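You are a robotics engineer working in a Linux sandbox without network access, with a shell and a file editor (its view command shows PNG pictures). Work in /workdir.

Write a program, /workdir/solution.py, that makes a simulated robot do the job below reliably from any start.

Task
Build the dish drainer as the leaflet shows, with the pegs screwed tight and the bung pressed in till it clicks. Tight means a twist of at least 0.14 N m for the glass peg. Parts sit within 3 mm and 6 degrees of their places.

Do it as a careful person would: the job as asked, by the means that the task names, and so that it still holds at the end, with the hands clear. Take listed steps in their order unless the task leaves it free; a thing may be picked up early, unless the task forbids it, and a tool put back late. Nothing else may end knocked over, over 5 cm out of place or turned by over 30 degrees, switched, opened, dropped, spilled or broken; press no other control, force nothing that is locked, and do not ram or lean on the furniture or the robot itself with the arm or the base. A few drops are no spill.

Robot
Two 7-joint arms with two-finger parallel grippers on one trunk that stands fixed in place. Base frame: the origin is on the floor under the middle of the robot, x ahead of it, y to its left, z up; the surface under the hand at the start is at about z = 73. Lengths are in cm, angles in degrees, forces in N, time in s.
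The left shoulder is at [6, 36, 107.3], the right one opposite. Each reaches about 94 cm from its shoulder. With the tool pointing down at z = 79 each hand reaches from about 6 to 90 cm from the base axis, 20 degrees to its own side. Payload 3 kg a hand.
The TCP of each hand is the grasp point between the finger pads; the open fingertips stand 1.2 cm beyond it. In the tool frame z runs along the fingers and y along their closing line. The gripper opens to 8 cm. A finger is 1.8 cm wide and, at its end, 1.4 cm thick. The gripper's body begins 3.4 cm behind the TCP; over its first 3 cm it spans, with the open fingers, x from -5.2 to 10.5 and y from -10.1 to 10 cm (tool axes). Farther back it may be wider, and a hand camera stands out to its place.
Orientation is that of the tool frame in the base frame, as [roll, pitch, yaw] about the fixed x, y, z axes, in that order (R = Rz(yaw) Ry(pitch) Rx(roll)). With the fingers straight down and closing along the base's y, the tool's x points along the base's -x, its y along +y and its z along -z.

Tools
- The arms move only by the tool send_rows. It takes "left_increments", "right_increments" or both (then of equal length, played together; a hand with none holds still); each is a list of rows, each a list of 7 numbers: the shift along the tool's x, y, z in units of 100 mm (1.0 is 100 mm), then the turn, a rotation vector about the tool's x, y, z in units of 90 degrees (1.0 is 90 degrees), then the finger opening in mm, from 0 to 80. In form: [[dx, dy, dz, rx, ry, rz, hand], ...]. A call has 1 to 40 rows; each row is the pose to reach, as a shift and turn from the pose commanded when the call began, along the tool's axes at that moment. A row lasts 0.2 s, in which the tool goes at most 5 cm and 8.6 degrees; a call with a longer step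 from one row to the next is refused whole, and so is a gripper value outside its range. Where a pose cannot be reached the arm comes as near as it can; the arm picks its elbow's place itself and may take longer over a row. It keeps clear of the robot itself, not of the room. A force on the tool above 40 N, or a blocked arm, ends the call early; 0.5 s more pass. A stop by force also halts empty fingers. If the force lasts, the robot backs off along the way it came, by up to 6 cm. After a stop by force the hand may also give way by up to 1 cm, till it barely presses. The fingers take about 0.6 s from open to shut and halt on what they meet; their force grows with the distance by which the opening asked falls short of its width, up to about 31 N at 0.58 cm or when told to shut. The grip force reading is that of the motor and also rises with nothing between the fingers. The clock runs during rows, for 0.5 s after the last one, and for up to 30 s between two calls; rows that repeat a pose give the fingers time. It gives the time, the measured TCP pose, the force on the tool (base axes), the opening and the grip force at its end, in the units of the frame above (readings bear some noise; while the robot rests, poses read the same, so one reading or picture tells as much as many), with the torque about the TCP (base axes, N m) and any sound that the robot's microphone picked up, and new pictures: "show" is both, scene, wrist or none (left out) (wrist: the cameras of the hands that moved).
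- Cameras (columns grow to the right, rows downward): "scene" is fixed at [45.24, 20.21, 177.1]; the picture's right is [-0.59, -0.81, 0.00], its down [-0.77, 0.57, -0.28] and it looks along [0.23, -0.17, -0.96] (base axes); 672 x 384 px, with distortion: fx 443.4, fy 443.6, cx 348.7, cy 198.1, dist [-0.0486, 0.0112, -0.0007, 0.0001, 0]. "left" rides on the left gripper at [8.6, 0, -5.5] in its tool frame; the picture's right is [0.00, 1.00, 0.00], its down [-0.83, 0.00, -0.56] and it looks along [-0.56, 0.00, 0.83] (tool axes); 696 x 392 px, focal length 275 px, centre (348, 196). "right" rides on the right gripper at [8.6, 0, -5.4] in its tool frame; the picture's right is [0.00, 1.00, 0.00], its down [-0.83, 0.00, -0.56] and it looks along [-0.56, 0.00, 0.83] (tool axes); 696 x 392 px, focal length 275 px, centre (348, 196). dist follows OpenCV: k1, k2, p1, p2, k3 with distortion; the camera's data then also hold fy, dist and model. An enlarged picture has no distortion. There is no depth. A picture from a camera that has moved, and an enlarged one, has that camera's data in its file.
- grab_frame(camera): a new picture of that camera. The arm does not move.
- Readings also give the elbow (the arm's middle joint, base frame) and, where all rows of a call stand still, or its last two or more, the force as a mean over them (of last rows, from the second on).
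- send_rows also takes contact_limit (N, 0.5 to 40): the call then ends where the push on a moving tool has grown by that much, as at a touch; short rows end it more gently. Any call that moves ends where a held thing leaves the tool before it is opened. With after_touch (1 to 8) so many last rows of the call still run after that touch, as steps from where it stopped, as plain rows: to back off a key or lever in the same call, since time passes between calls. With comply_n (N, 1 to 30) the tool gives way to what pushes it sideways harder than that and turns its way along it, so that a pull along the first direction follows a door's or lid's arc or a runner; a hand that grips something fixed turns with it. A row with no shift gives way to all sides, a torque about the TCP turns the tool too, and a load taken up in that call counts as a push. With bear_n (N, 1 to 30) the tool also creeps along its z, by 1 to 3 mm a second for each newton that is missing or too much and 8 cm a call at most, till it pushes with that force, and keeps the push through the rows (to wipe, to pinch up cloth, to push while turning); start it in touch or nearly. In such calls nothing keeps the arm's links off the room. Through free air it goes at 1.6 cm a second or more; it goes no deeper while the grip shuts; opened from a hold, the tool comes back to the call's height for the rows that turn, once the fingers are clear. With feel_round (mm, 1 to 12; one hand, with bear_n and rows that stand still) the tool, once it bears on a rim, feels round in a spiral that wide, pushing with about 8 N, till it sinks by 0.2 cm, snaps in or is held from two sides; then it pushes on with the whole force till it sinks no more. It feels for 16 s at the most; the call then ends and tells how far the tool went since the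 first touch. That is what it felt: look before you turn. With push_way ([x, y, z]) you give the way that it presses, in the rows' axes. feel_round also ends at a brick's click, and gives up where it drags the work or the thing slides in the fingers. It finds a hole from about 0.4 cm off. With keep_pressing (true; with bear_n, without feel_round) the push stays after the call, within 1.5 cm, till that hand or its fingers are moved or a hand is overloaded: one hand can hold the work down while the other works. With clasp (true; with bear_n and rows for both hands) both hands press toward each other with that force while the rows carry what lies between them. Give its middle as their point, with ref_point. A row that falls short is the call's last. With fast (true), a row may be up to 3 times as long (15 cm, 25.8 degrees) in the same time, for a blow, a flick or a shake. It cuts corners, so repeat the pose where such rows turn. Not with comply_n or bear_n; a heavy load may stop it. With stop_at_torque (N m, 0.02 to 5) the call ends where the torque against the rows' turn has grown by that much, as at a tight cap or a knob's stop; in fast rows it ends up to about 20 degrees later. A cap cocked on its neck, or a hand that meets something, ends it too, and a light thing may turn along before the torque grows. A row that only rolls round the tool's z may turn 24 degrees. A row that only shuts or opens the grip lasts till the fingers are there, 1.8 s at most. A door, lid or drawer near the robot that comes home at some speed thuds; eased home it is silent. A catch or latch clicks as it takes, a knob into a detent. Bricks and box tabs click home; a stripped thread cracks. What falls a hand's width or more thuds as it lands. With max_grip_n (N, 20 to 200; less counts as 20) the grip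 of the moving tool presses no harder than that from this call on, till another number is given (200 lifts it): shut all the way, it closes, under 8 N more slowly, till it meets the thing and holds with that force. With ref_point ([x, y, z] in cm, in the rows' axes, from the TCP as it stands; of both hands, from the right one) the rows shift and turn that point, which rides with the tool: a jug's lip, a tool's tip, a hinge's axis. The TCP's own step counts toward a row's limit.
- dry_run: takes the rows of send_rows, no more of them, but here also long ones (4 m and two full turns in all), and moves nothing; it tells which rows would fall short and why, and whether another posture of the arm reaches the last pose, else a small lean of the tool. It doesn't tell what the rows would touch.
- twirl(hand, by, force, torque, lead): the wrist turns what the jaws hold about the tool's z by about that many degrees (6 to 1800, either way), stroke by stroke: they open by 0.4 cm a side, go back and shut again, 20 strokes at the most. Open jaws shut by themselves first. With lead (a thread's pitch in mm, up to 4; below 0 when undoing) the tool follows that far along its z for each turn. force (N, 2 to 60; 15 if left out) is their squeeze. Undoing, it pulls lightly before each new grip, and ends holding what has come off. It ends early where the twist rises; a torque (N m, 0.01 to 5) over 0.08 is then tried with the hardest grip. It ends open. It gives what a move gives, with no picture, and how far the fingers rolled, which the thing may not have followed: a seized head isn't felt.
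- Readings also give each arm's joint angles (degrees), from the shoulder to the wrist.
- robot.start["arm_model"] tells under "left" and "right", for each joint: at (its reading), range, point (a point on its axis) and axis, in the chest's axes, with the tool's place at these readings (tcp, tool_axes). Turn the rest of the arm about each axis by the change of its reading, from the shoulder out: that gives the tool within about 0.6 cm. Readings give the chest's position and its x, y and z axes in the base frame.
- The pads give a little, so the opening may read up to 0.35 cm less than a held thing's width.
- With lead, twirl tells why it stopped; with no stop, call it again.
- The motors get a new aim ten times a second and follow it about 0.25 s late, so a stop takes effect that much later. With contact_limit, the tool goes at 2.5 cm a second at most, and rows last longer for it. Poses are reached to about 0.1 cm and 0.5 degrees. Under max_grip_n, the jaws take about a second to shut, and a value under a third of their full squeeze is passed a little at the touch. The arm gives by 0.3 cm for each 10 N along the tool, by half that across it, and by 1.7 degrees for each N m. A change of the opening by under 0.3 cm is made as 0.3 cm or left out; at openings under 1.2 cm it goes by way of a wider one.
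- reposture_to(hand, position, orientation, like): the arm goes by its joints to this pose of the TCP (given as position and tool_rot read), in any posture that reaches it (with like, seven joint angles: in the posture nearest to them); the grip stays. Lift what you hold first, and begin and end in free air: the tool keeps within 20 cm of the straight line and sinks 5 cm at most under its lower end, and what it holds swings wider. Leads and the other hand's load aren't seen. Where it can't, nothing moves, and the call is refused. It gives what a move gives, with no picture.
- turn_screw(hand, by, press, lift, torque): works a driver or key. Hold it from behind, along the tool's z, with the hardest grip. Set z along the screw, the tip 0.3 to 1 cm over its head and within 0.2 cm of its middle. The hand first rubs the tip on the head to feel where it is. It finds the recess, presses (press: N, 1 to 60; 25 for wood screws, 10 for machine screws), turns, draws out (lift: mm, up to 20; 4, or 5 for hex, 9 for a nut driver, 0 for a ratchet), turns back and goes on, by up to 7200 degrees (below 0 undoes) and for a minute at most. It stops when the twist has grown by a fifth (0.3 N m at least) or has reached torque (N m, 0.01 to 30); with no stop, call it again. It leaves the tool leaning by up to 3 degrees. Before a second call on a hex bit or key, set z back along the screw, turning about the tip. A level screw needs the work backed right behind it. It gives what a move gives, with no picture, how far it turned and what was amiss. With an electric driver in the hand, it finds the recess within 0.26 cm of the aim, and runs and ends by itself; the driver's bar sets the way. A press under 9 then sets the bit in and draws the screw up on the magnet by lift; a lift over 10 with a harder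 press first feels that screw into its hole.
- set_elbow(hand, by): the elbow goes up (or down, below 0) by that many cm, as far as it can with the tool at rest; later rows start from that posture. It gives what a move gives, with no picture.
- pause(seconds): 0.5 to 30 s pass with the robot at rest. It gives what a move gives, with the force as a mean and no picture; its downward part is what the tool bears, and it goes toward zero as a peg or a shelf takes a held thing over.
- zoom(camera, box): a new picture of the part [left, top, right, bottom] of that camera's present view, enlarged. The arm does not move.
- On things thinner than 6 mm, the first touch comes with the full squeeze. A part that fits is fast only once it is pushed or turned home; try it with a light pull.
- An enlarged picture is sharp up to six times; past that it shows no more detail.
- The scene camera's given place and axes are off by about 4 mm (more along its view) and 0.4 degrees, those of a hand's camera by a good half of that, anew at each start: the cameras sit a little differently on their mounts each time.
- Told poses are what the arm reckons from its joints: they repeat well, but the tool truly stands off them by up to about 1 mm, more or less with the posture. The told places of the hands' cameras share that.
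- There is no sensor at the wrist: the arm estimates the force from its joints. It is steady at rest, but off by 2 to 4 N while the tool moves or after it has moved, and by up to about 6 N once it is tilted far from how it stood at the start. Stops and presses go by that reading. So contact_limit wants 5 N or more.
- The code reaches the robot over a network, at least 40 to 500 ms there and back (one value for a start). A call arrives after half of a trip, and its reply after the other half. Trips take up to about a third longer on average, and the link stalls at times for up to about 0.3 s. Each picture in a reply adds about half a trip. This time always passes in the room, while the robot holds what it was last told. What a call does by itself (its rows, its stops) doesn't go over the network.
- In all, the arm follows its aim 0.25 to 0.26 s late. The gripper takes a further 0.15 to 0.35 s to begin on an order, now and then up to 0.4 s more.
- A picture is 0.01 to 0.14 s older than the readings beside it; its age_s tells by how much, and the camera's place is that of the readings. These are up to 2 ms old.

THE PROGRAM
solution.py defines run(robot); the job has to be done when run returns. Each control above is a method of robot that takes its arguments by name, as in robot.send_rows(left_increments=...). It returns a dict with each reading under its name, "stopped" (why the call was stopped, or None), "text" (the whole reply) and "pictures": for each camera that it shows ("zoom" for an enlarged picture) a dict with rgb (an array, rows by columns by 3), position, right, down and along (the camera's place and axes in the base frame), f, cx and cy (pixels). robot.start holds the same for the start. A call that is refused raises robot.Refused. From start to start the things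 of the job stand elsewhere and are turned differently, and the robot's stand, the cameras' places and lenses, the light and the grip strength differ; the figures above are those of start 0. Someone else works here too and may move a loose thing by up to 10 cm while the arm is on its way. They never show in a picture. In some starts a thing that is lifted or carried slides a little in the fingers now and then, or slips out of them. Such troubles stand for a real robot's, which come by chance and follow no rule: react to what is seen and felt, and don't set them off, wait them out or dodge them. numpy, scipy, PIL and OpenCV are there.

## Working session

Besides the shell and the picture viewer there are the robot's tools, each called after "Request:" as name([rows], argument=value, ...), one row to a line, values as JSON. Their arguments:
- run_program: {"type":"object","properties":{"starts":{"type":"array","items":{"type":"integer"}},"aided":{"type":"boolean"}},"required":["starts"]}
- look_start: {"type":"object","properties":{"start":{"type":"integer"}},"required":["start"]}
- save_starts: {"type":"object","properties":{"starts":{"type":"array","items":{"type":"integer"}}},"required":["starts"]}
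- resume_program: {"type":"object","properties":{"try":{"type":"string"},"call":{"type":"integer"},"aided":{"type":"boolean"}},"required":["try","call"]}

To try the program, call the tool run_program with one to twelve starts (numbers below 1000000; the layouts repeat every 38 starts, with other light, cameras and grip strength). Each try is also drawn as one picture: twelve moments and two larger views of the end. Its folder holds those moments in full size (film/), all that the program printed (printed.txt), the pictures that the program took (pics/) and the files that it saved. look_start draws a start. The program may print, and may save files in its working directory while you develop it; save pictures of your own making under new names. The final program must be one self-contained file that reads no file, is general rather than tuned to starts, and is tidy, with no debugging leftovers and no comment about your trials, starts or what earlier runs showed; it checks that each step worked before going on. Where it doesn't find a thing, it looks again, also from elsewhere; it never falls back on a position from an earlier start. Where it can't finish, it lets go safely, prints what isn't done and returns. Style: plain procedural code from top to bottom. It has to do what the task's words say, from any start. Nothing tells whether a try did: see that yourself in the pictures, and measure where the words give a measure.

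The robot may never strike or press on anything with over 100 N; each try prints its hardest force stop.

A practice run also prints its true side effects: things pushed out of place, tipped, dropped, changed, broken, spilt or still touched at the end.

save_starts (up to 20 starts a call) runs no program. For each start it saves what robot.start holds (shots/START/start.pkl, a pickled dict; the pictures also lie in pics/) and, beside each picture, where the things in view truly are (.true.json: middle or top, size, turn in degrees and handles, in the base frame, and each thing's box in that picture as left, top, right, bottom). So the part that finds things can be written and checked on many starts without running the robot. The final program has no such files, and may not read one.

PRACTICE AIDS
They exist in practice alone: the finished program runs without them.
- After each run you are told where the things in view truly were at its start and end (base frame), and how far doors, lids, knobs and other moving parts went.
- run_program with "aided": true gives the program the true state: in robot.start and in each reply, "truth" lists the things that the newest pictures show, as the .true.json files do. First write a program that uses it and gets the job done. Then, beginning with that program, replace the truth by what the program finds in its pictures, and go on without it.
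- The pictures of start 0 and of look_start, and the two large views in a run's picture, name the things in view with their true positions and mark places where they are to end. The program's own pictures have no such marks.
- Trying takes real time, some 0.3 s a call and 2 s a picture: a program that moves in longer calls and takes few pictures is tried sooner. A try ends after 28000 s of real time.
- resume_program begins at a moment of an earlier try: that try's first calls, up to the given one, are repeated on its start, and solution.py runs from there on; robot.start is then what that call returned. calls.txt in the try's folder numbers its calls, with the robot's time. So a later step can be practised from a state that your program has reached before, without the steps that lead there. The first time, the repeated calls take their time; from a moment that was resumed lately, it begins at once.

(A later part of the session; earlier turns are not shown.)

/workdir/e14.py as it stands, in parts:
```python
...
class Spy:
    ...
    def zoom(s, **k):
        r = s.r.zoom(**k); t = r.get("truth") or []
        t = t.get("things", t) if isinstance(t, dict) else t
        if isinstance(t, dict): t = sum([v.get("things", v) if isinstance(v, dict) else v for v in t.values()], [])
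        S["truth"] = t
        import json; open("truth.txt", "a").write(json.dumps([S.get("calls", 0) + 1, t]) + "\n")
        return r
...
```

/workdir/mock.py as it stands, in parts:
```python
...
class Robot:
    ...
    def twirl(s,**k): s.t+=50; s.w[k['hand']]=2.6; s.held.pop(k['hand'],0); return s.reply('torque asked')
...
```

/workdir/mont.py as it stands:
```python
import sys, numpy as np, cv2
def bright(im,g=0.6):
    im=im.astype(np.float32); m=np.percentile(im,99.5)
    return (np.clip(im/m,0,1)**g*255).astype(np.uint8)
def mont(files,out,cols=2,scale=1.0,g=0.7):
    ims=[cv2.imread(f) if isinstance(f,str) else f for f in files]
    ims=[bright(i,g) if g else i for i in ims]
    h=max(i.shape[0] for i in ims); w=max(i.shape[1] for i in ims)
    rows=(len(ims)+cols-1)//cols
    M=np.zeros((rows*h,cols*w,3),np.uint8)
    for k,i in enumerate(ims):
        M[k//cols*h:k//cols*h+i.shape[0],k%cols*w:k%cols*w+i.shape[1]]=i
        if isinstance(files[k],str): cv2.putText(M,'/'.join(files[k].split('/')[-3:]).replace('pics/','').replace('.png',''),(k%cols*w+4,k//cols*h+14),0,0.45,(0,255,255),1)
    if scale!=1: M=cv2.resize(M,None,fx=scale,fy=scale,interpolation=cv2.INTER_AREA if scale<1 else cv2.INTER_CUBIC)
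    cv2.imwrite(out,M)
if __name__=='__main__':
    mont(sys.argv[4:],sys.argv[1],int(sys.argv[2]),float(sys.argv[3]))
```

View /workdir/v/a.png

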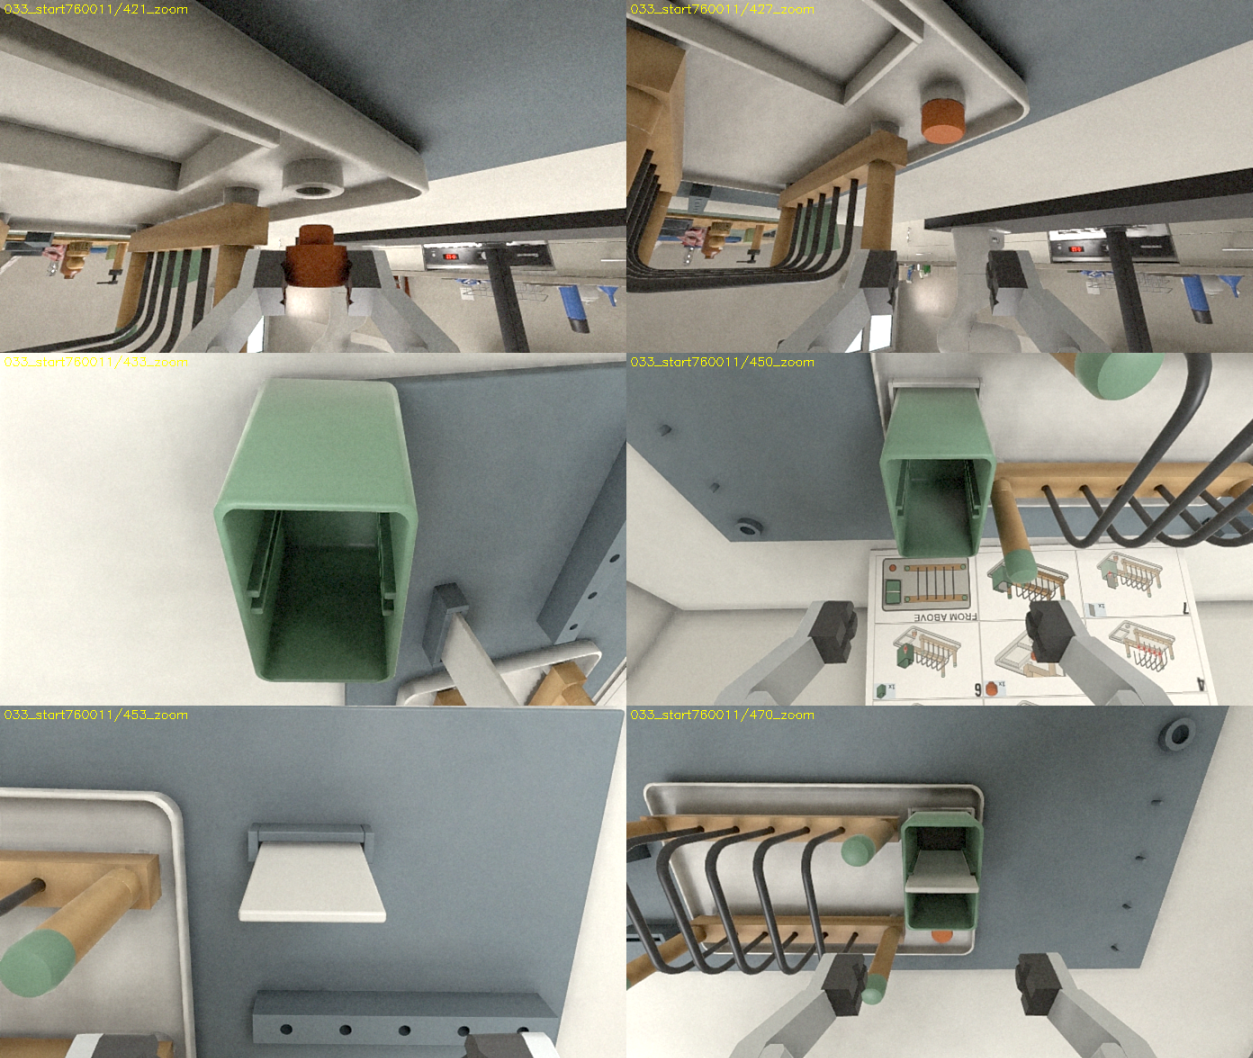

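```bash
cd /workdir && grep -v -E "^[0-9]+ [0-9.]+ s (send_rows|zoom|set_elbow|twirl|pause)$" runs/033_*/calls.txt | head; cat runs/033_start760005/printed.txt; python3 - <<'E'
import glob,re
for d in sorted(glob.glob('runs/033_*')):
    L=[l.split() for l in open(d+'/calls.txt')]
    t=0;s=''
    for n,tt,_,name in (l[:4] for l in L):
        tt=float(tt); dt=tt-t; t=tt
        s+={'send_rows':'.' if dt<4.5 else ('o' if dt<12 else 'O'),'zoom':'z','set_elbow':'e','twirl':'T','pause':'P'}.get(name,'?')
    print(d[-6:],s)
E
```

```text
The dish drainer is built.
760000 ..z..z.zzz.z.ze.z.z.zO.z.zzz.z.z.z.z.zO.z.....z..o.....z.z.....z...o.....ze.z....e.z..TT..z.z.....z.......z....e.z..TT..ze...z.....z...TT..z.z.....z..TT..zo..z.....z.......z.z.z.....z......z.z.z.....z......z.z.z.....z.......z.z.......z.z.....z.......z.z..z.z.ze.z.....z..o..zo.z......z.z.zoz.z.zoz.....z....e..z.....z..........z.z.....z....o.o..z..z.
760002 ..z..z.zzz.z.z.z.z..zO..z.zzz.z.z.z.z.zO....e.zo.z.....z....e...z.....z..o....z..z.....z.....z.....z.o...z.z.....z...TT..z.z.....z.......z.....z...TT..ze...z.....z...TT..z..z.....z.......z....e.z....TT..ze..z.....z.......z.z.z.....z......z.z.z.....z.......z.z.z.....z......z.z.z.....z......z.z..z.z..e.zOz......z..o..ze....z....eoz........z.z....o.z.o..ze..z.
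760005 ..z.z.zzz.z.z.z.z.zO.z.zzz.z.ze.z.z.zO.z.....z..o.....ze.z.....z.......z....e.z....o....ze..z.....z..TTTT..z.z....T...z.....z..o.TT..z.z.....z..TT..z.z....oz..o.TT..zo..z.....z......z.z.z.....z........z.z.z.....z......z.z.z.....z......z.z.z.....z........z.z..z.z.zOz....oe.z..o.eoz.......z.z.zoz....oz.....z..o.oz....eoz.........z..z.....z..o..z..z.
760007 ..z..z.zzze.z.ze.z.z..zO..z.zzz.z.z.z.z.zOz....e.z..o....ze..z.....z.....z....e.z..o..o....z..z.....z..TT..z..z.....z.......z....e.z...TT..ze..z.....z...TT..z.z....oz....TT..zo..z.....z..o.....z.z.z.....z.......z.z.z.....z........z.z.z.....z........z.z.z.....z.......z.z..z.z.ze.z.....z..o..z...z....o.z........z..z.....z....o.o..z.z.
760011 ..z..z.zzz.z.ze.z.z..zO..ze.zzz.z.z.z.z.zO.z.....z....e...z....e.z..o....z..z.....z....e.z.....z....o....ze.z.....z...TT..z.z.....z.......z....e.z..TT..ze...z.....z...TT..z.z.....z.......z.....z..TT..ze..z.....z..o.....z.z.z.....z......z.z.z.....z......z.z.z.....z.......z.z.z.....z......z.z..z..z..zO.z.....z.......z.z.zO.z.....z.z.zoz.z.zO.z.....z....e...z.z.ze..z....e.e.zeoz...z..o..z.....z....eoz........ze.z....eo.z...o.o..z..z.
760014 ..z..z.zzz.z.ze.z.z.zO.ze.zzz.z.ze.z.z.zO......zoz....oz..o....ze.z.....z.....z.....z....o....z.z.....z..TT..z.z.....z.......z.....z....TT..z..z.....z..TT..z.z.....z.......z.....z..TT..ze..z....e.z.......z.z.z.....z......z.z.z.....z........z.z.z.....z......z.z.z.....z......z.z..z.z.zOz....oe.z..o..ze...o.e..z.....z....e..z.....z........z..z....o.z..o.o..z..z.z.z.z.
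760018 ..z.z.zzz.z.z.z.z.zO.z.zzz.z.ze.z.z.zO.z.....z....o.....ze.z.....z.......z....e.z..o....z..z.....z..TT..z.z....oz..TT..z.z.....z..TT..z.z.....z...TT..zo..z.....z.......z.z.z.....z.z.zo.ze.z.zoz.....z........z.z..........z.z.....z......z.z.z.....z......z.z.z.....z......z.z..z.z.ze..e.e.z.........z..o..z..z....oz.........z...z.....z....o.o..z..z.
760020 ..z..z.zzz.z.ze.z.z.zO.z.zzz.z.z.z.z.zO.z.....z..o.....ze.z.....z......z....oz..o....ze.z.....z..TT..z.z.....z.......z....e.z...TT..ze...z.....z....TT..z.z....oz..o.TT..zo..z.....z.......z.zoz.....z........z.z.z.....z......z.zoz.....z......z.z.z.....z......z.z..z.z.zOz.....z....o..z..z....oz..........z...z.....z..o..z...z.
760023 ..z..z.zzz.z.ze..z.z..zO..ze.zzz.z.ze.z.z.zO.z.....z.o...z..z.....z....e.z....e.z...o....z..z.....z...TT..z.z.....z.......z....e.z...TT..ze...z.....z..TT..z..z....oz..TT..zo..z.....z......z.z.z.....z......z.z.......z..........z.z.....z........z.z.z.....z........z.z.z.....z......z.z.......z..z.z.e.zo.z.....z.z..zo.ze.z..zo.z.....z..o..z...z....oz.........z.z.....z.o..z.z.
760026 ..z..z.zzz.z.ze.z.z..zO..z.zzz.z.z.z.z.zO.z.....z....e...z....e.z.o...z...z....o.z.....z.....z..o....z..z.....z..TT..z.z.....z.......z....e.z..TT..ze...z.....z..TT..z.z.....z.......z.....z..TT..ze..z.....z.......z.z.z.....z.......z.zoz.....z......z.z.z.....z......z.z.z.....z........z.z..z.z..zOz.......z...o..z...z....oz........z.z....o.z..o..z..z.
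760028 ..z..z.zzz.z.ze.z.z..zO..ze.zzze.z.ze.z.z.zO.z.....z....e...z....e.z.o...zo.z.....z....e.z.....z.o...z.z.....z...TT..z.z.....z.......z....e.z...TT..ze...z.....z..TT..z..z.....z.......z.....z..TT..ze..z.....z......z.zoz.....z........z.z.z.....z......z.z.z.....z......z.z.z.....z......z.z...z..z..ze.e.z....eoz......z.z.zOe.z....e.e.........z.....z...o.e...z....o.z..........z..z....o.z....o.o..z..z.
760030 ..z..z.zzz.z.z.z.z.zO.z.zzz.z.z.z.z.zO.z.....z..o....ze.z.....z.....z.....z.o...z.z.....z..TT..z.z.....z.......z....e.z...TT..ze...z.....z...TT..z.z.....z..TT..ze...z.....z......z.z.z.....z......z.z.z.....z.......z.z.z.....z......z.z.z.....z........z.z..z.z.zoz.....z...o..z..z....o.z........z...z.....z.o..z..z.
```

View /workdir/runs/033_start760005/film.png

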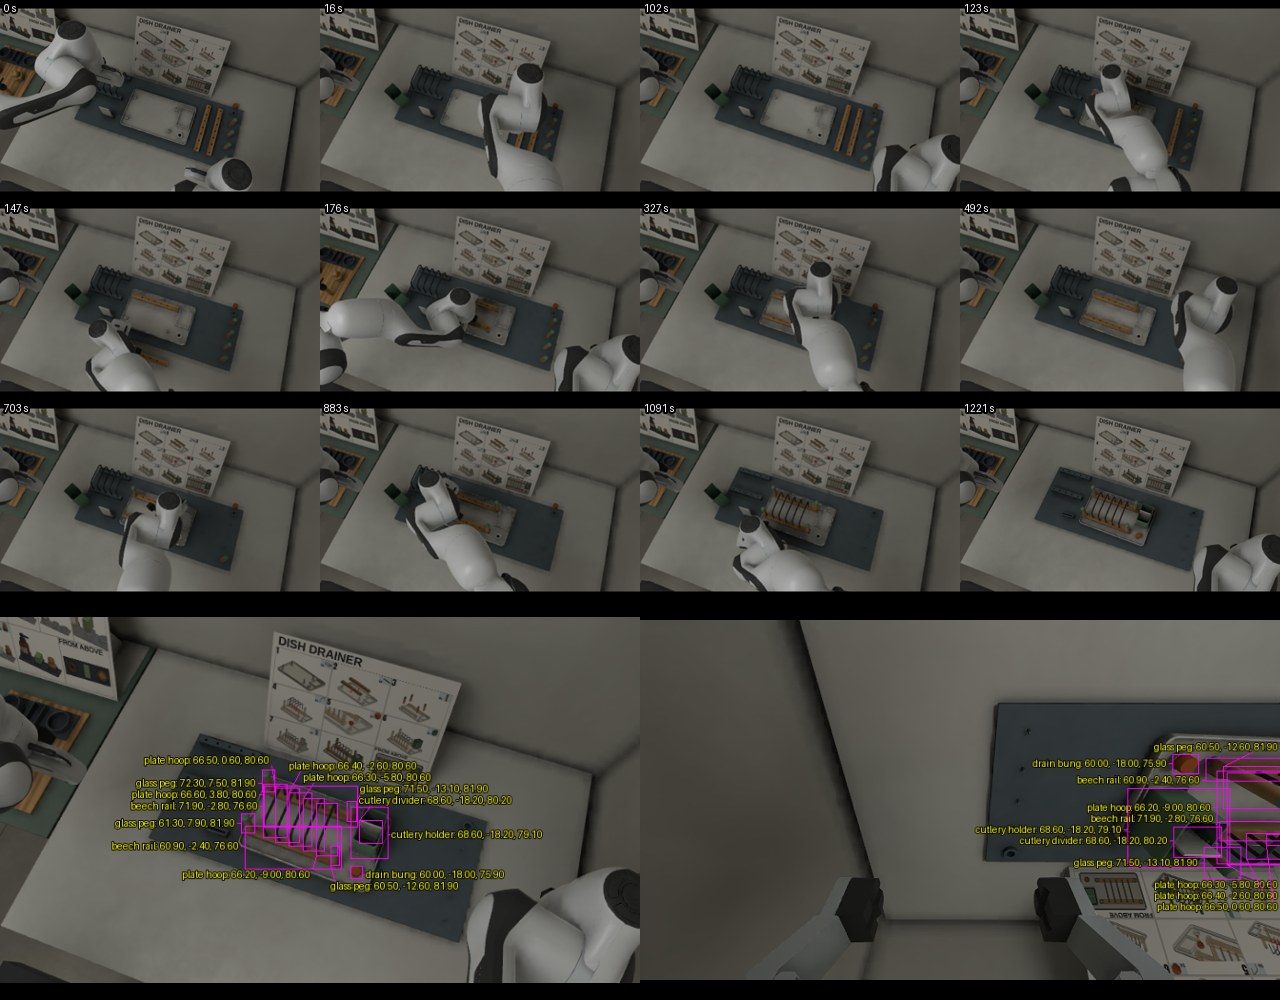

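```bash
cd /workdir && sed -n 92,130p runs/033_start760005/calls.txt | tr '\n' ';'; echo; grep twirl runs/033_start760007/calls.txt | tr '\n' ';'; echo; grep -h -i "twirl" runs/024_start228/log.txt | head -4 | cut -c1-420; ls runs/033_start760005/pics | grep png | tr '\n' ' '
```

```text
92 193.1 s send_rows;93 193.2 s zoom;94 194.4 s send_rows;95 196.3 s send_rows;96 197.7 s send_rows;97 199.2 s send_rows;98 201.8 s send_rows;99 202.0 s zoom;100 203.4 s send_rows;101 205.6 s send_rows;102 266.6 s twirl;103 327.0 s twirl;104 402.1 s twirl;105 465.9 s twirl;106 467.2 s send_rows;107 468.7 s send_rows;108 468.8 s zoom;109 470.2 s send_rows;110 470.4 s zoom;111 471.6 s send_rows;112 473.6 s send_rows;113 474.9 s send_rows;114 475.7 s send_rows;115 486.9 s twirl;116 488.3 s send_rows;117 489.8 s send_rows;118 492.2 s send_rows;119 492.4 s zoom;120 493.6 s send_rows;121 495.6 s send_rows;122 496.9 s send_rows;123 498.4 s send_rows;124 502.8 s send_rows;125 503.0 s zoom;126 504.4 s send_rows;127 506.6 s send_rows;128 512.1 s send_rows;129 512.9 s send_rows;130 574.4 s twirl;
104 268.7 s twirl;105 312.9 s twirl;136 418.7 s twirl;137 460.4 s twirl;154 544.3 s twirl;155 595.5 s twirl;171 677.7 s twirl;172 722.0 s twirl;
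242.5 #89    r 0 [77.23 -8.17 85.31] y-85 t0 e [0. 0. 0.] [0. 0. 0.] F [-0.2  0.7  0.1] T [-0.06  0.01  0.05] w 2.85 q [ 30  56 -13  66  12  60 101  34 -22 118] twirl fingers rolled: 1000.0 | strokes: 7
287.2 #90    r 0 [77.27 -8.16 85.24] y52 t1 e [0. 0. 0.] [0. 0. 0.] F [0.4 0.3 0.2] T [0.   0.08 0.16] w 2.84 q [ 15  56  10  66 -10  60 -26  35 -27 118] twirl fingers rolled: 440.0 | strokes: 5 | stopped: the twist at the wrist rose to the torque asked for
398.1 #121    l 0 [77.33 12.38 85.23] y135 t0 e [0. 0. 0.] [0. 0. 0.] F [ 0.3 -1.2 -0.6] T [ 0.07 -0.02 -0.02] w 2.84 q [  -5   58   36   71  -35   62 -191   37   34  118] twirl fingers rolled: 1110.0 | strokes: 7
433.2 #122    l 0 [77.34 12.42 85.19] y-163 t0 e [0. 0. 0.] [0. 0. 0.] F [ 0.5 -1.6 -1.5] T [ 0.11 -0.07 -0.14] w 2.85 q [   1   55   26   72  -25   58 -133   36   32  119] twirl fingers rolled: 312.0 | strokes: 4 | stopped: the twist at the wrist rose to the torque asked for
000_left.png 000_right.png 000_scene.png 003_zoom.png 006_zoom.png 008_zoom.png 009_zoom.png 010_zoom.png 013_zoom.png 015_zoom.png 017_zoom.png 020_zoom.png 022_zoom.png 026_zoom.png 028_zoom.png 029_zoom.png 030_zoom.png 033_zoom.png 035_zoom.png 039_zoom.png 041_zoom.png 043_zoom.png 047_zoom.png 055_zoom.png 066_zoom.png 070_zoom.png 077_zoom.png 086_zoom.png 094_zoom.png 106_zoom.png 110_zoom.png 117_zoom.png 130_zoom.png 132_zoom.png 142_zoom.png 148_zoom.png 159_zoom.png 161_zoom.png 167_zoom.png 176_zoom.png 178_zoom.png 184_zoom.png 195_zoom.png 199_zoom.png 205_zoom.png 212_zoom.png 214_zoom.png 216_zoom.png 223_zoom.png 232_zoom.png 234_zoom.png 236_zoom.png 242_zoom.png 249_zoom.png 251_zoom.png 254_zoom.png 260_zoom.png 267_zoom.png 269_zoom.png 271_zoom.png 277_zoom.png 286_zoom.png 289_zoom.png 292_zoom.png 294_zoom.png 296_zoom.png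 298_zoom.png 306_zoom.png 314_zoom.png 322_zoom.png 324_zoom.png 326_zoom.png 328_zoom.png 334_zoom.png 340_zoom.png 347_zoom.png 354_zoom.png 364_zoom.png 367_zoom.png 373_zoom.png 380_zoom.png 383_zoom.png 
```

```bash
cd /workdir && cmp solution.py final_b.py && cat > solution.py <<'E'
def run(robot):
    def show(tag, r):
        print(tag, r.get("time_s"), r["right_position"], r["right_contact_force"], r["right_torque"], r["right_width"], "|", r.get("stopped"))
        print("   ", " ; ".join(l for l in r["text"].split("\n") if any(k in l for k in ("roll", "stroke", "heard", "stop"))))
    show("start", robot.start)
    robot.zoom(camera="right", box=[230, 200, 470, 392])
    for k in range(5):
        r = robot.twirl(hand="right", by=1800, force=30, torque=0.21, lead=1.0)
        show("twirl%d" % k, r)
        robot.zoom(camera="right", box=[230, 200, 470, 392])
        if r.get("stopped") and "torque asked" in r["stopped"]:
            break
E
```

```text
(no output)
```

Request:
resume_program(try="033_start760005", call=101)

```text
start 760005: the program ran to its end; ended at 328 s after 5 calls; force stops 0; side effects: none; picture: runs/034_start760005/film.png
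truly, at the start (base frame, cm): beech rail middle [67.5, -27.7, 75.0], turned 0.0 degrees; beech rail middle [67.5, -33.5, 75.0], turned 0.0 degrees; plate hoop middle [74.5, 27.9, 78.8], turned -90.0 degrees; plate hoop middle [74.5, 24.7, 78.8], turned -90.0 degrees; plate hoop middle [74.5, 21.5, 78.8], turned -90.0 degrees; plate hoop middle [74.5, 18.3, 78.8], turned -90.0 degrees; plate hoop middle [74.5, 15.1, 78.8], turned -90.0 degrees; cutlery holder middle [62.4, 32.8, 78.3], turned 155.0 degrees; cutlery divider middle [59.2, 16.3, 79.2], turned -90.0 degrees; glass peg middle [56.0, -40.0, 78.3], turned 90.0 degrees; glass peg middle [61.8, -40.0, 78.3], turned 90.0 degrees; glass peg middle [67.6, -40.0, 78.3], turned 90.0 degrees; glass peg middle [73.4, -40.0, 78.3], turned 90.0 degrees; drain bung middle [83.4, -39.9, 74.2], turned 109.0 degrees; grey parts board middle [67.5, -6.5, 74.8], turned -90.0 degrees; drainer base middle [66.5, -6.5, 76.2], turned -90.0 degrees
truly, at the end (base frame, cm): beech rail middle [72.0, -2.7, 76.6], turned 90.0 degrees; beech rail middle [61.0, -2.7, 76.6], turned 90.0 degrees; plate hoop middle [74.5, 27.9, 78.8], turned -90.0 degrees; plate hoop middle [74.5, 24.7, 78.8], turned -90.0 degrees; plate hoop middle [74.5, 21.5, 78.8], turned -90.0 degrees; plate hoop middle [74.5, 18.3, 78.8], turned -90.0 degrees; plate hoop middle [74.5, 15.1, 78.8], turned -90.0 degrees; cutlery holder middle [62.5, 32.9, 78.3], turned 155.0 degrees; cutlery divider middle [59.2, 16.3, 79.2], turned -90.0 degrees; glass peg middle [56.0, -40.0, 78.3], turned 90.0 degrees; glass peg middle [61.8, -40.0, 78.3], turned 90.0 degrees; glass peg middle [72.0, -13.0, 81.9], turned -28.0 degrees; glass peg middle [73.4, -40.0,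 78.3], turned 90.0 degrees; drain bung middle [83.4, -39.9, 74.2], turned 109.0 degrees; drainer base middle [66.5, -6.2, 76.2], turned -90.0 degrees; grey parts board middle [67.5, -6.5, 74.8], turned -90.0 degrees
start 205.6 [72.03, -12.95, 85.98] [-2.9, -0.8, 3.1] [0.22, -0.32, 0.06] 1.76 | stopped in row 8 (right hand): the force on the tool changed by as much as was asked; the commanded pose now lies on the row's line, as far along as the tool got
    stopped in row 8 (right hand): the force on the tool changed by as much as was asked; the commanded pose now lies on the row's line, as far along as the tool got
twirl0 268.4 [72.01, -12.96, 85.71] [-1.3, 0.2, 1.2] [0.07, -0.24, 0.06] 2.85 | None
    fingers rolled: 1020.0 ; strokes: 7
twirl1 327.7 [71.97, -13.03, 85.63] [-2.0, -0.7, 1.7] [0.12, -0.21, 0.0] 2.85 | the twist at the wrist rose to the torque asked for
    fingers rolled: 588.0 ; strokes: 6 ; stopped: the twist at the wrist rose to the torque asked for
```

```bash
cd /workdir && cat > solution.py <<'E'
def run(robot):
    def show(tag, r):
        print(tag, r.get("time_s"), r["right_position"], r["right_tool_rot"], r["right_contact_force"], r["right_torque"], r["right_width"], "|", r.get("stopped"))
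        print("   ", " ; ".join(l for l in r["text"].split("\n") if any(k in l for k in ("roll", "stroke", "heard", "stop"))))
    show("start", robot.start)
    for k in range(2):
        r = robot.twirl(hand="right", by=1800, force=30, torque=0.21, lead=1.0)
        show("twirl%d" % k, r)
    robot.zoom(camera="right", box=[230, 200, 470, 392])
E
P=runs/033_start760005/pics; python3 mont.py v/a.png 2 0.9 $P/106_zoom.png $P/110_zoom.png $P/117_zoom.png $P/130_zoom.png
```

```text
(no output)
```

Request:
resume_program(try="033_start760005", call=103)

```text
start 760005: the program ran to its end; ended at 431 s after 3 calls; force stops 0; side effects: none; picture: runs/035_start760005/film.png
truly, at the start (base frame, cm): beech rail middle [67.5, -27.7, 75.0], turned 0.0 degrees; beech rail middle [67.5, -33.5, 75.0], turned 0.0 degrees; plate hoop middle [74.5, 27.9, 78.8], turned -90.0 degrees; plate hoop middle [74.5, 24.7, 78.8], turned -90.0 degrees; plate hoop middle [74.5, 21.5, 78.8], turned -90.0 degrees; plate hoop middle [74.5, 18.3, 78.8], turned -90.0 degrees; plate hoop middle [74.5, 15.1, 78.8], turned -90.0 degrees; cutlery holder middle [62.4, 32.8, 78.3], turned 155.0 degrees; cutlery divider middle [59.2, 16.3, 79.2], turned -90.0 degrees; glass peg middle [56.0, -40.0, 78.3], turned 90.0 degrees; glass peg middle [61.8, -40.0, 78.3], turned 90.0 degrees; glass peg middle [67.6, -40.0, 78.3], turned 90.0 degrees; glass peg middle [73.4, -40.0, 78.3], turned 90.0 degrees; drain bung middle [83.4, -39.9, 74.2], turned 109.0 degrees; grey parts board middle [67.5, -6.5, 74.8], turned -90.0 degrees; drainer base middle [66.5, -6.5, 76.2], turned -90.0 degrees
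truly, at the end (base frame, cm): beech rail middle [71.8, -2.9, 76.6], turned 89.0 degrees; beech rail middle [60.8, -2.7, 76.6], turned 89.0 degrees; plate hoop middle [74.5, 27.9, 78.8], turned -90.0 degrees; plate hoop middle [74.5, 24.7, 78.8], turned -90.0 degrees; plate hoop middle [74.5, 21.5, 78.8], turned -90.0 degrees; plate hoop middle [74.5, 18.3, 78.8], turned -90.0 degrees; plate hoop middle [74.5, 15.1, 78.8], turned -90.0 degrees; cutlery holder middle [62.5, 32.9, 78.3], turned 156.0 degrees; cutlery divider middle [59.2, 16.3, 79.2], turned -90.0 degrees; glass peg middle [61.8, -40.0, 78.3], turned 90.0 degrees; glass peg middle [71.6, -13.2, 81.9], turned -35.0 degrees; glass peg middle [73.4, -40.0, 78.3], turned 90.0 degrees; drain bung middle [83.4, -39.9, 74.2], turned 109.0 degrees; drainer base middle [66.2, -6.3, 76.2], turned -91.0 degrees; grey parts board middle [67.5, -6.5, 74.8], turned -90.0 degrees; drainer leaflet middle [94.0, -6.5, 86.3], turned -90.0 degrees
start 327.0 [71.8, -13.06, 85.67] [179.8, -0.8, -165.6] [0.2, -1.5, 0.3] [0.26, -0.04, -0.04] 2.85 | None
    fingers rolled: 600.0 ; strokes: 6
twirl0 402.1 [71.67, -13.2, 85.93] [179.8, -1.1, 158.7] [0.4, -0.5, 1.7] [0.16, 0.06, 0.1] 2.85 | None
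    fingers rolled: 797.0 ; strokes: 7
twirl1 430.4 [71.59, -13.19, 85.84] [179.2, 0.1, -117.6] [-1.4, -1.5, 3.9] [0.34, -0.21, -0.08] 2.85 | the twist at the wrist rose to the torque asked for
    fingers rolled: 150.0 ; strokes: 3 ; stopped: the twist at the wrist rose to the torque asked for
```

View /workdir/v/a.png

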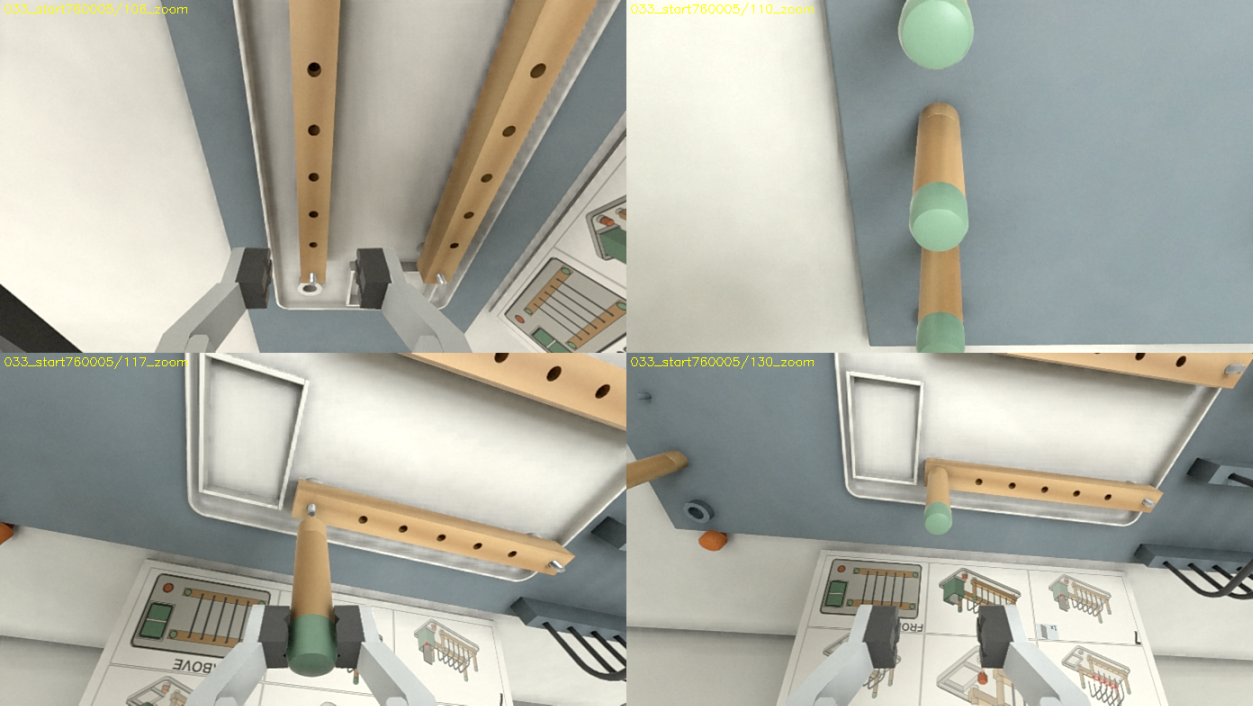

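```bash
cd /workdir && cp final_b.py solution.py; sed -n 268,322p runs/033_start760005/calls.txt | tr '\n' ';'; P=runs/033_start760005/pics; python3 mont.py v/a.png 3 0.62 $P/298_zoom.png $P/306_zoom.png $P/314_zoom.png $P/322_zoom.png $P/324_zoom.png $P/326_zoom.png $P/328_zoom.png $P/334_zoom.png $P/340_zoom.png
```

```text
268 1065.2 s send_rows;269 1066.5 s send_rows;270 1067.9 s send_rows;271 1073.4 s send_rows;272 1074.7 s set_elbow;273 1076.0 s send_rows;274 1076.1 s zoom;275 1077.2 s send_rows;276 1078.9 s send_rows;277 1083.9 s send_rows;278 1085.5 s send_rows;279 1086.8 s set_elbow;280 1091.3 s send_rows;281 1091.4 s zoom;282 1093.2 s send_rows;283 1095.2 s send_rows;284 1096.5 s send_rows;285 1097.9 s send_rows;286 1100.8 s send_rows;287 1102.4 s send_rows;288 1104.7 s send_rows;289 1104.8 s zoom;290 1107.0 s send_rows;291 1107.1 s zoom;292 1108.9 s send_rows;293 1109.0 s zoom;294 1115.8 s send_rows;295 1116.0 s zoom;296 1117.2 s send_rows;297 1119.0 s send_rows;298 1120.3 s send_rows;299 1121.7 s send_rows;300 1127.0 s send_rows;301 1127.2 s zoom;302 1128.3 s send_rows;303 1130.3 s send_rows;304 1134.6 s send_rows;305 1135.9 s send_rows;306 1137.3 s send_rows;307 1137.5 s zoom;308 1140.1 s send_rows;309 1141.2 s send_rows;310 1149.0 s send_rows;311 1150.5 s send_rows;312 1155.6 s send_rows;313 1155.7 s zoom;314 1156.9 s send_rows;315 1158.9 s send_rows;316 1160.6 s send_rows;317 1162.1 s send_rows;318 1163.1 s set_elbow;319 1167.9 s send_rows;320 1168.1 s zoom;321 1169.1 s send_rows;322 1170.0 s send_rows;
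```

View /workdir/v/a.png

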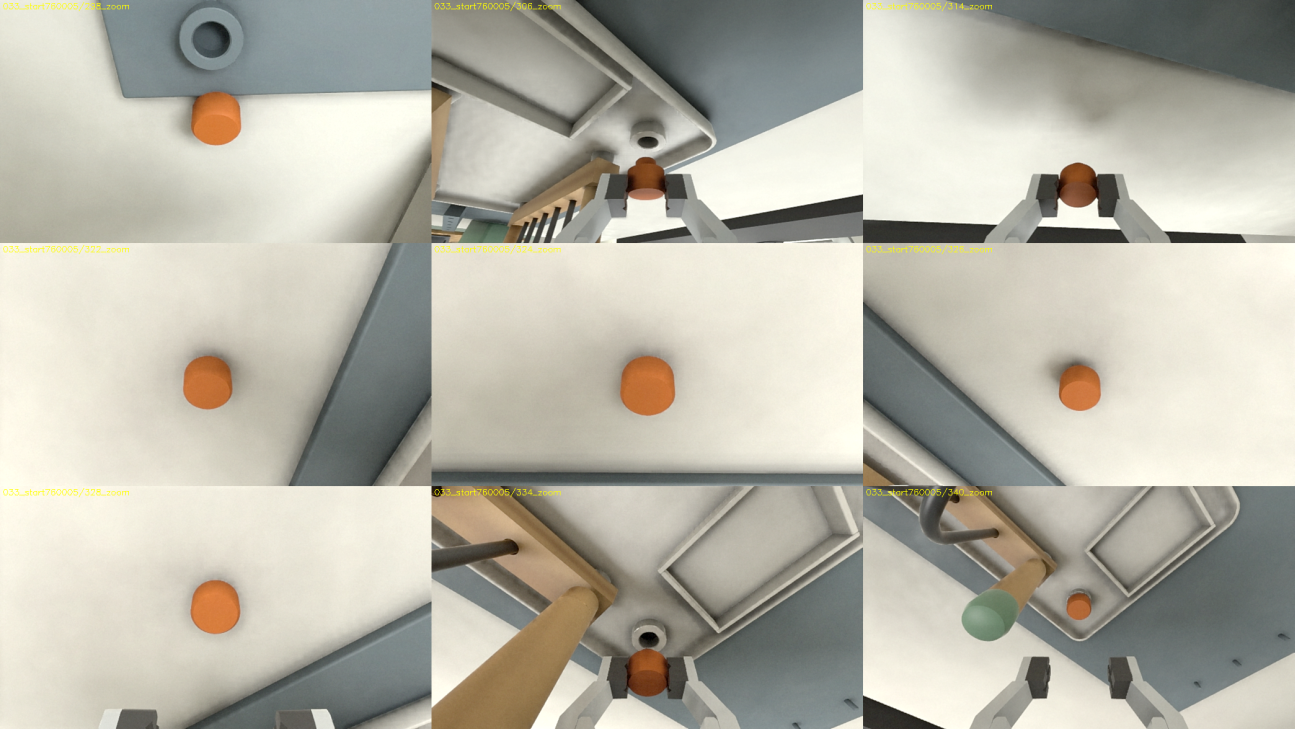

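```bash
cd /workdir && cat > t85.py <<'E'
import sys,glob,os
from mont import mont
def zooms(d):
    calls=[l.split() for l in open(d+'/calls.txt')]
    z=[int(c[0]) for c in calls if c[3]=='zoom']
    pics=sorted(glob.glob(d+'/pics/*_zoom.png'))
    assert len(z)==len(pics),(len(z),len(pics))
    s=''.join('z' if c[3]=='zoom' else ('T' if c[3]=='twirl' else '.') for c in calls if c[3]!='set_elbow')
    return z,pics,s
import re
files=[]
for d in sorted(glob.glob('runs/%s_*'%sys.argv[1])):
    z,pics,s=zooms(d)
    # a look before a take, the take, then several looks in a row
    for m in re.finditer(r'z\.{5,7}z\.{1,2}z\.{1,2}z\.{1,2}z',s):
        k=s[:m.start()].count('z')
        print(d[-6:],z[k],m.group(0))
        if len(sys.argv)>2: files+=pics[k:k+4] if d[-6:] in sys.argv[2:] else []
E
python3 t85.py 033
```

```text
760000 243 z.......z.z..z.z
760000 278 z......z.z.z.z
760002 284 z......z.z..z.z
760005 281 z.......z.z.z.z
760007 260 z.......z.z..z.z
760011 282 z......z.z..z..z
760011 309 z.......z.z.z..z
760011 349 z.......z.z.z..z
760014 268 z......z.z..z.z
760014 349 z.......z..z.z.z
760018 173 z.....z.z.z..z
760018 263 z......z.z..z.z
760020 251 z......z.z..z.z
760023 282 z.......z..z.z..z
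760023 302 z.....z.z..z..z
760028 308 z......z.z.z..z
```

```bash
cd /workdir && cat > t86.py <<'E'
import glob
from mont import mont
files=[]
for s,call in (('760000',278),('760011',324),('760018',173),('760023',302),('760028',308)):
    d='runs/033_start'+s
    calls=[l.split() for l in open(d+'/calls.txt')]
    z=[int(c[0]) for c in calls if c[3]=='zoom']
    pics=sorted(glob.glob(d+'/pics/*_zoom.png'))
    k=z.index(call); files+=pics[k:k+4]
mont(files,'v/a.png',4,0.5)
E
python3 t86.py
```

```text
(no output)
```

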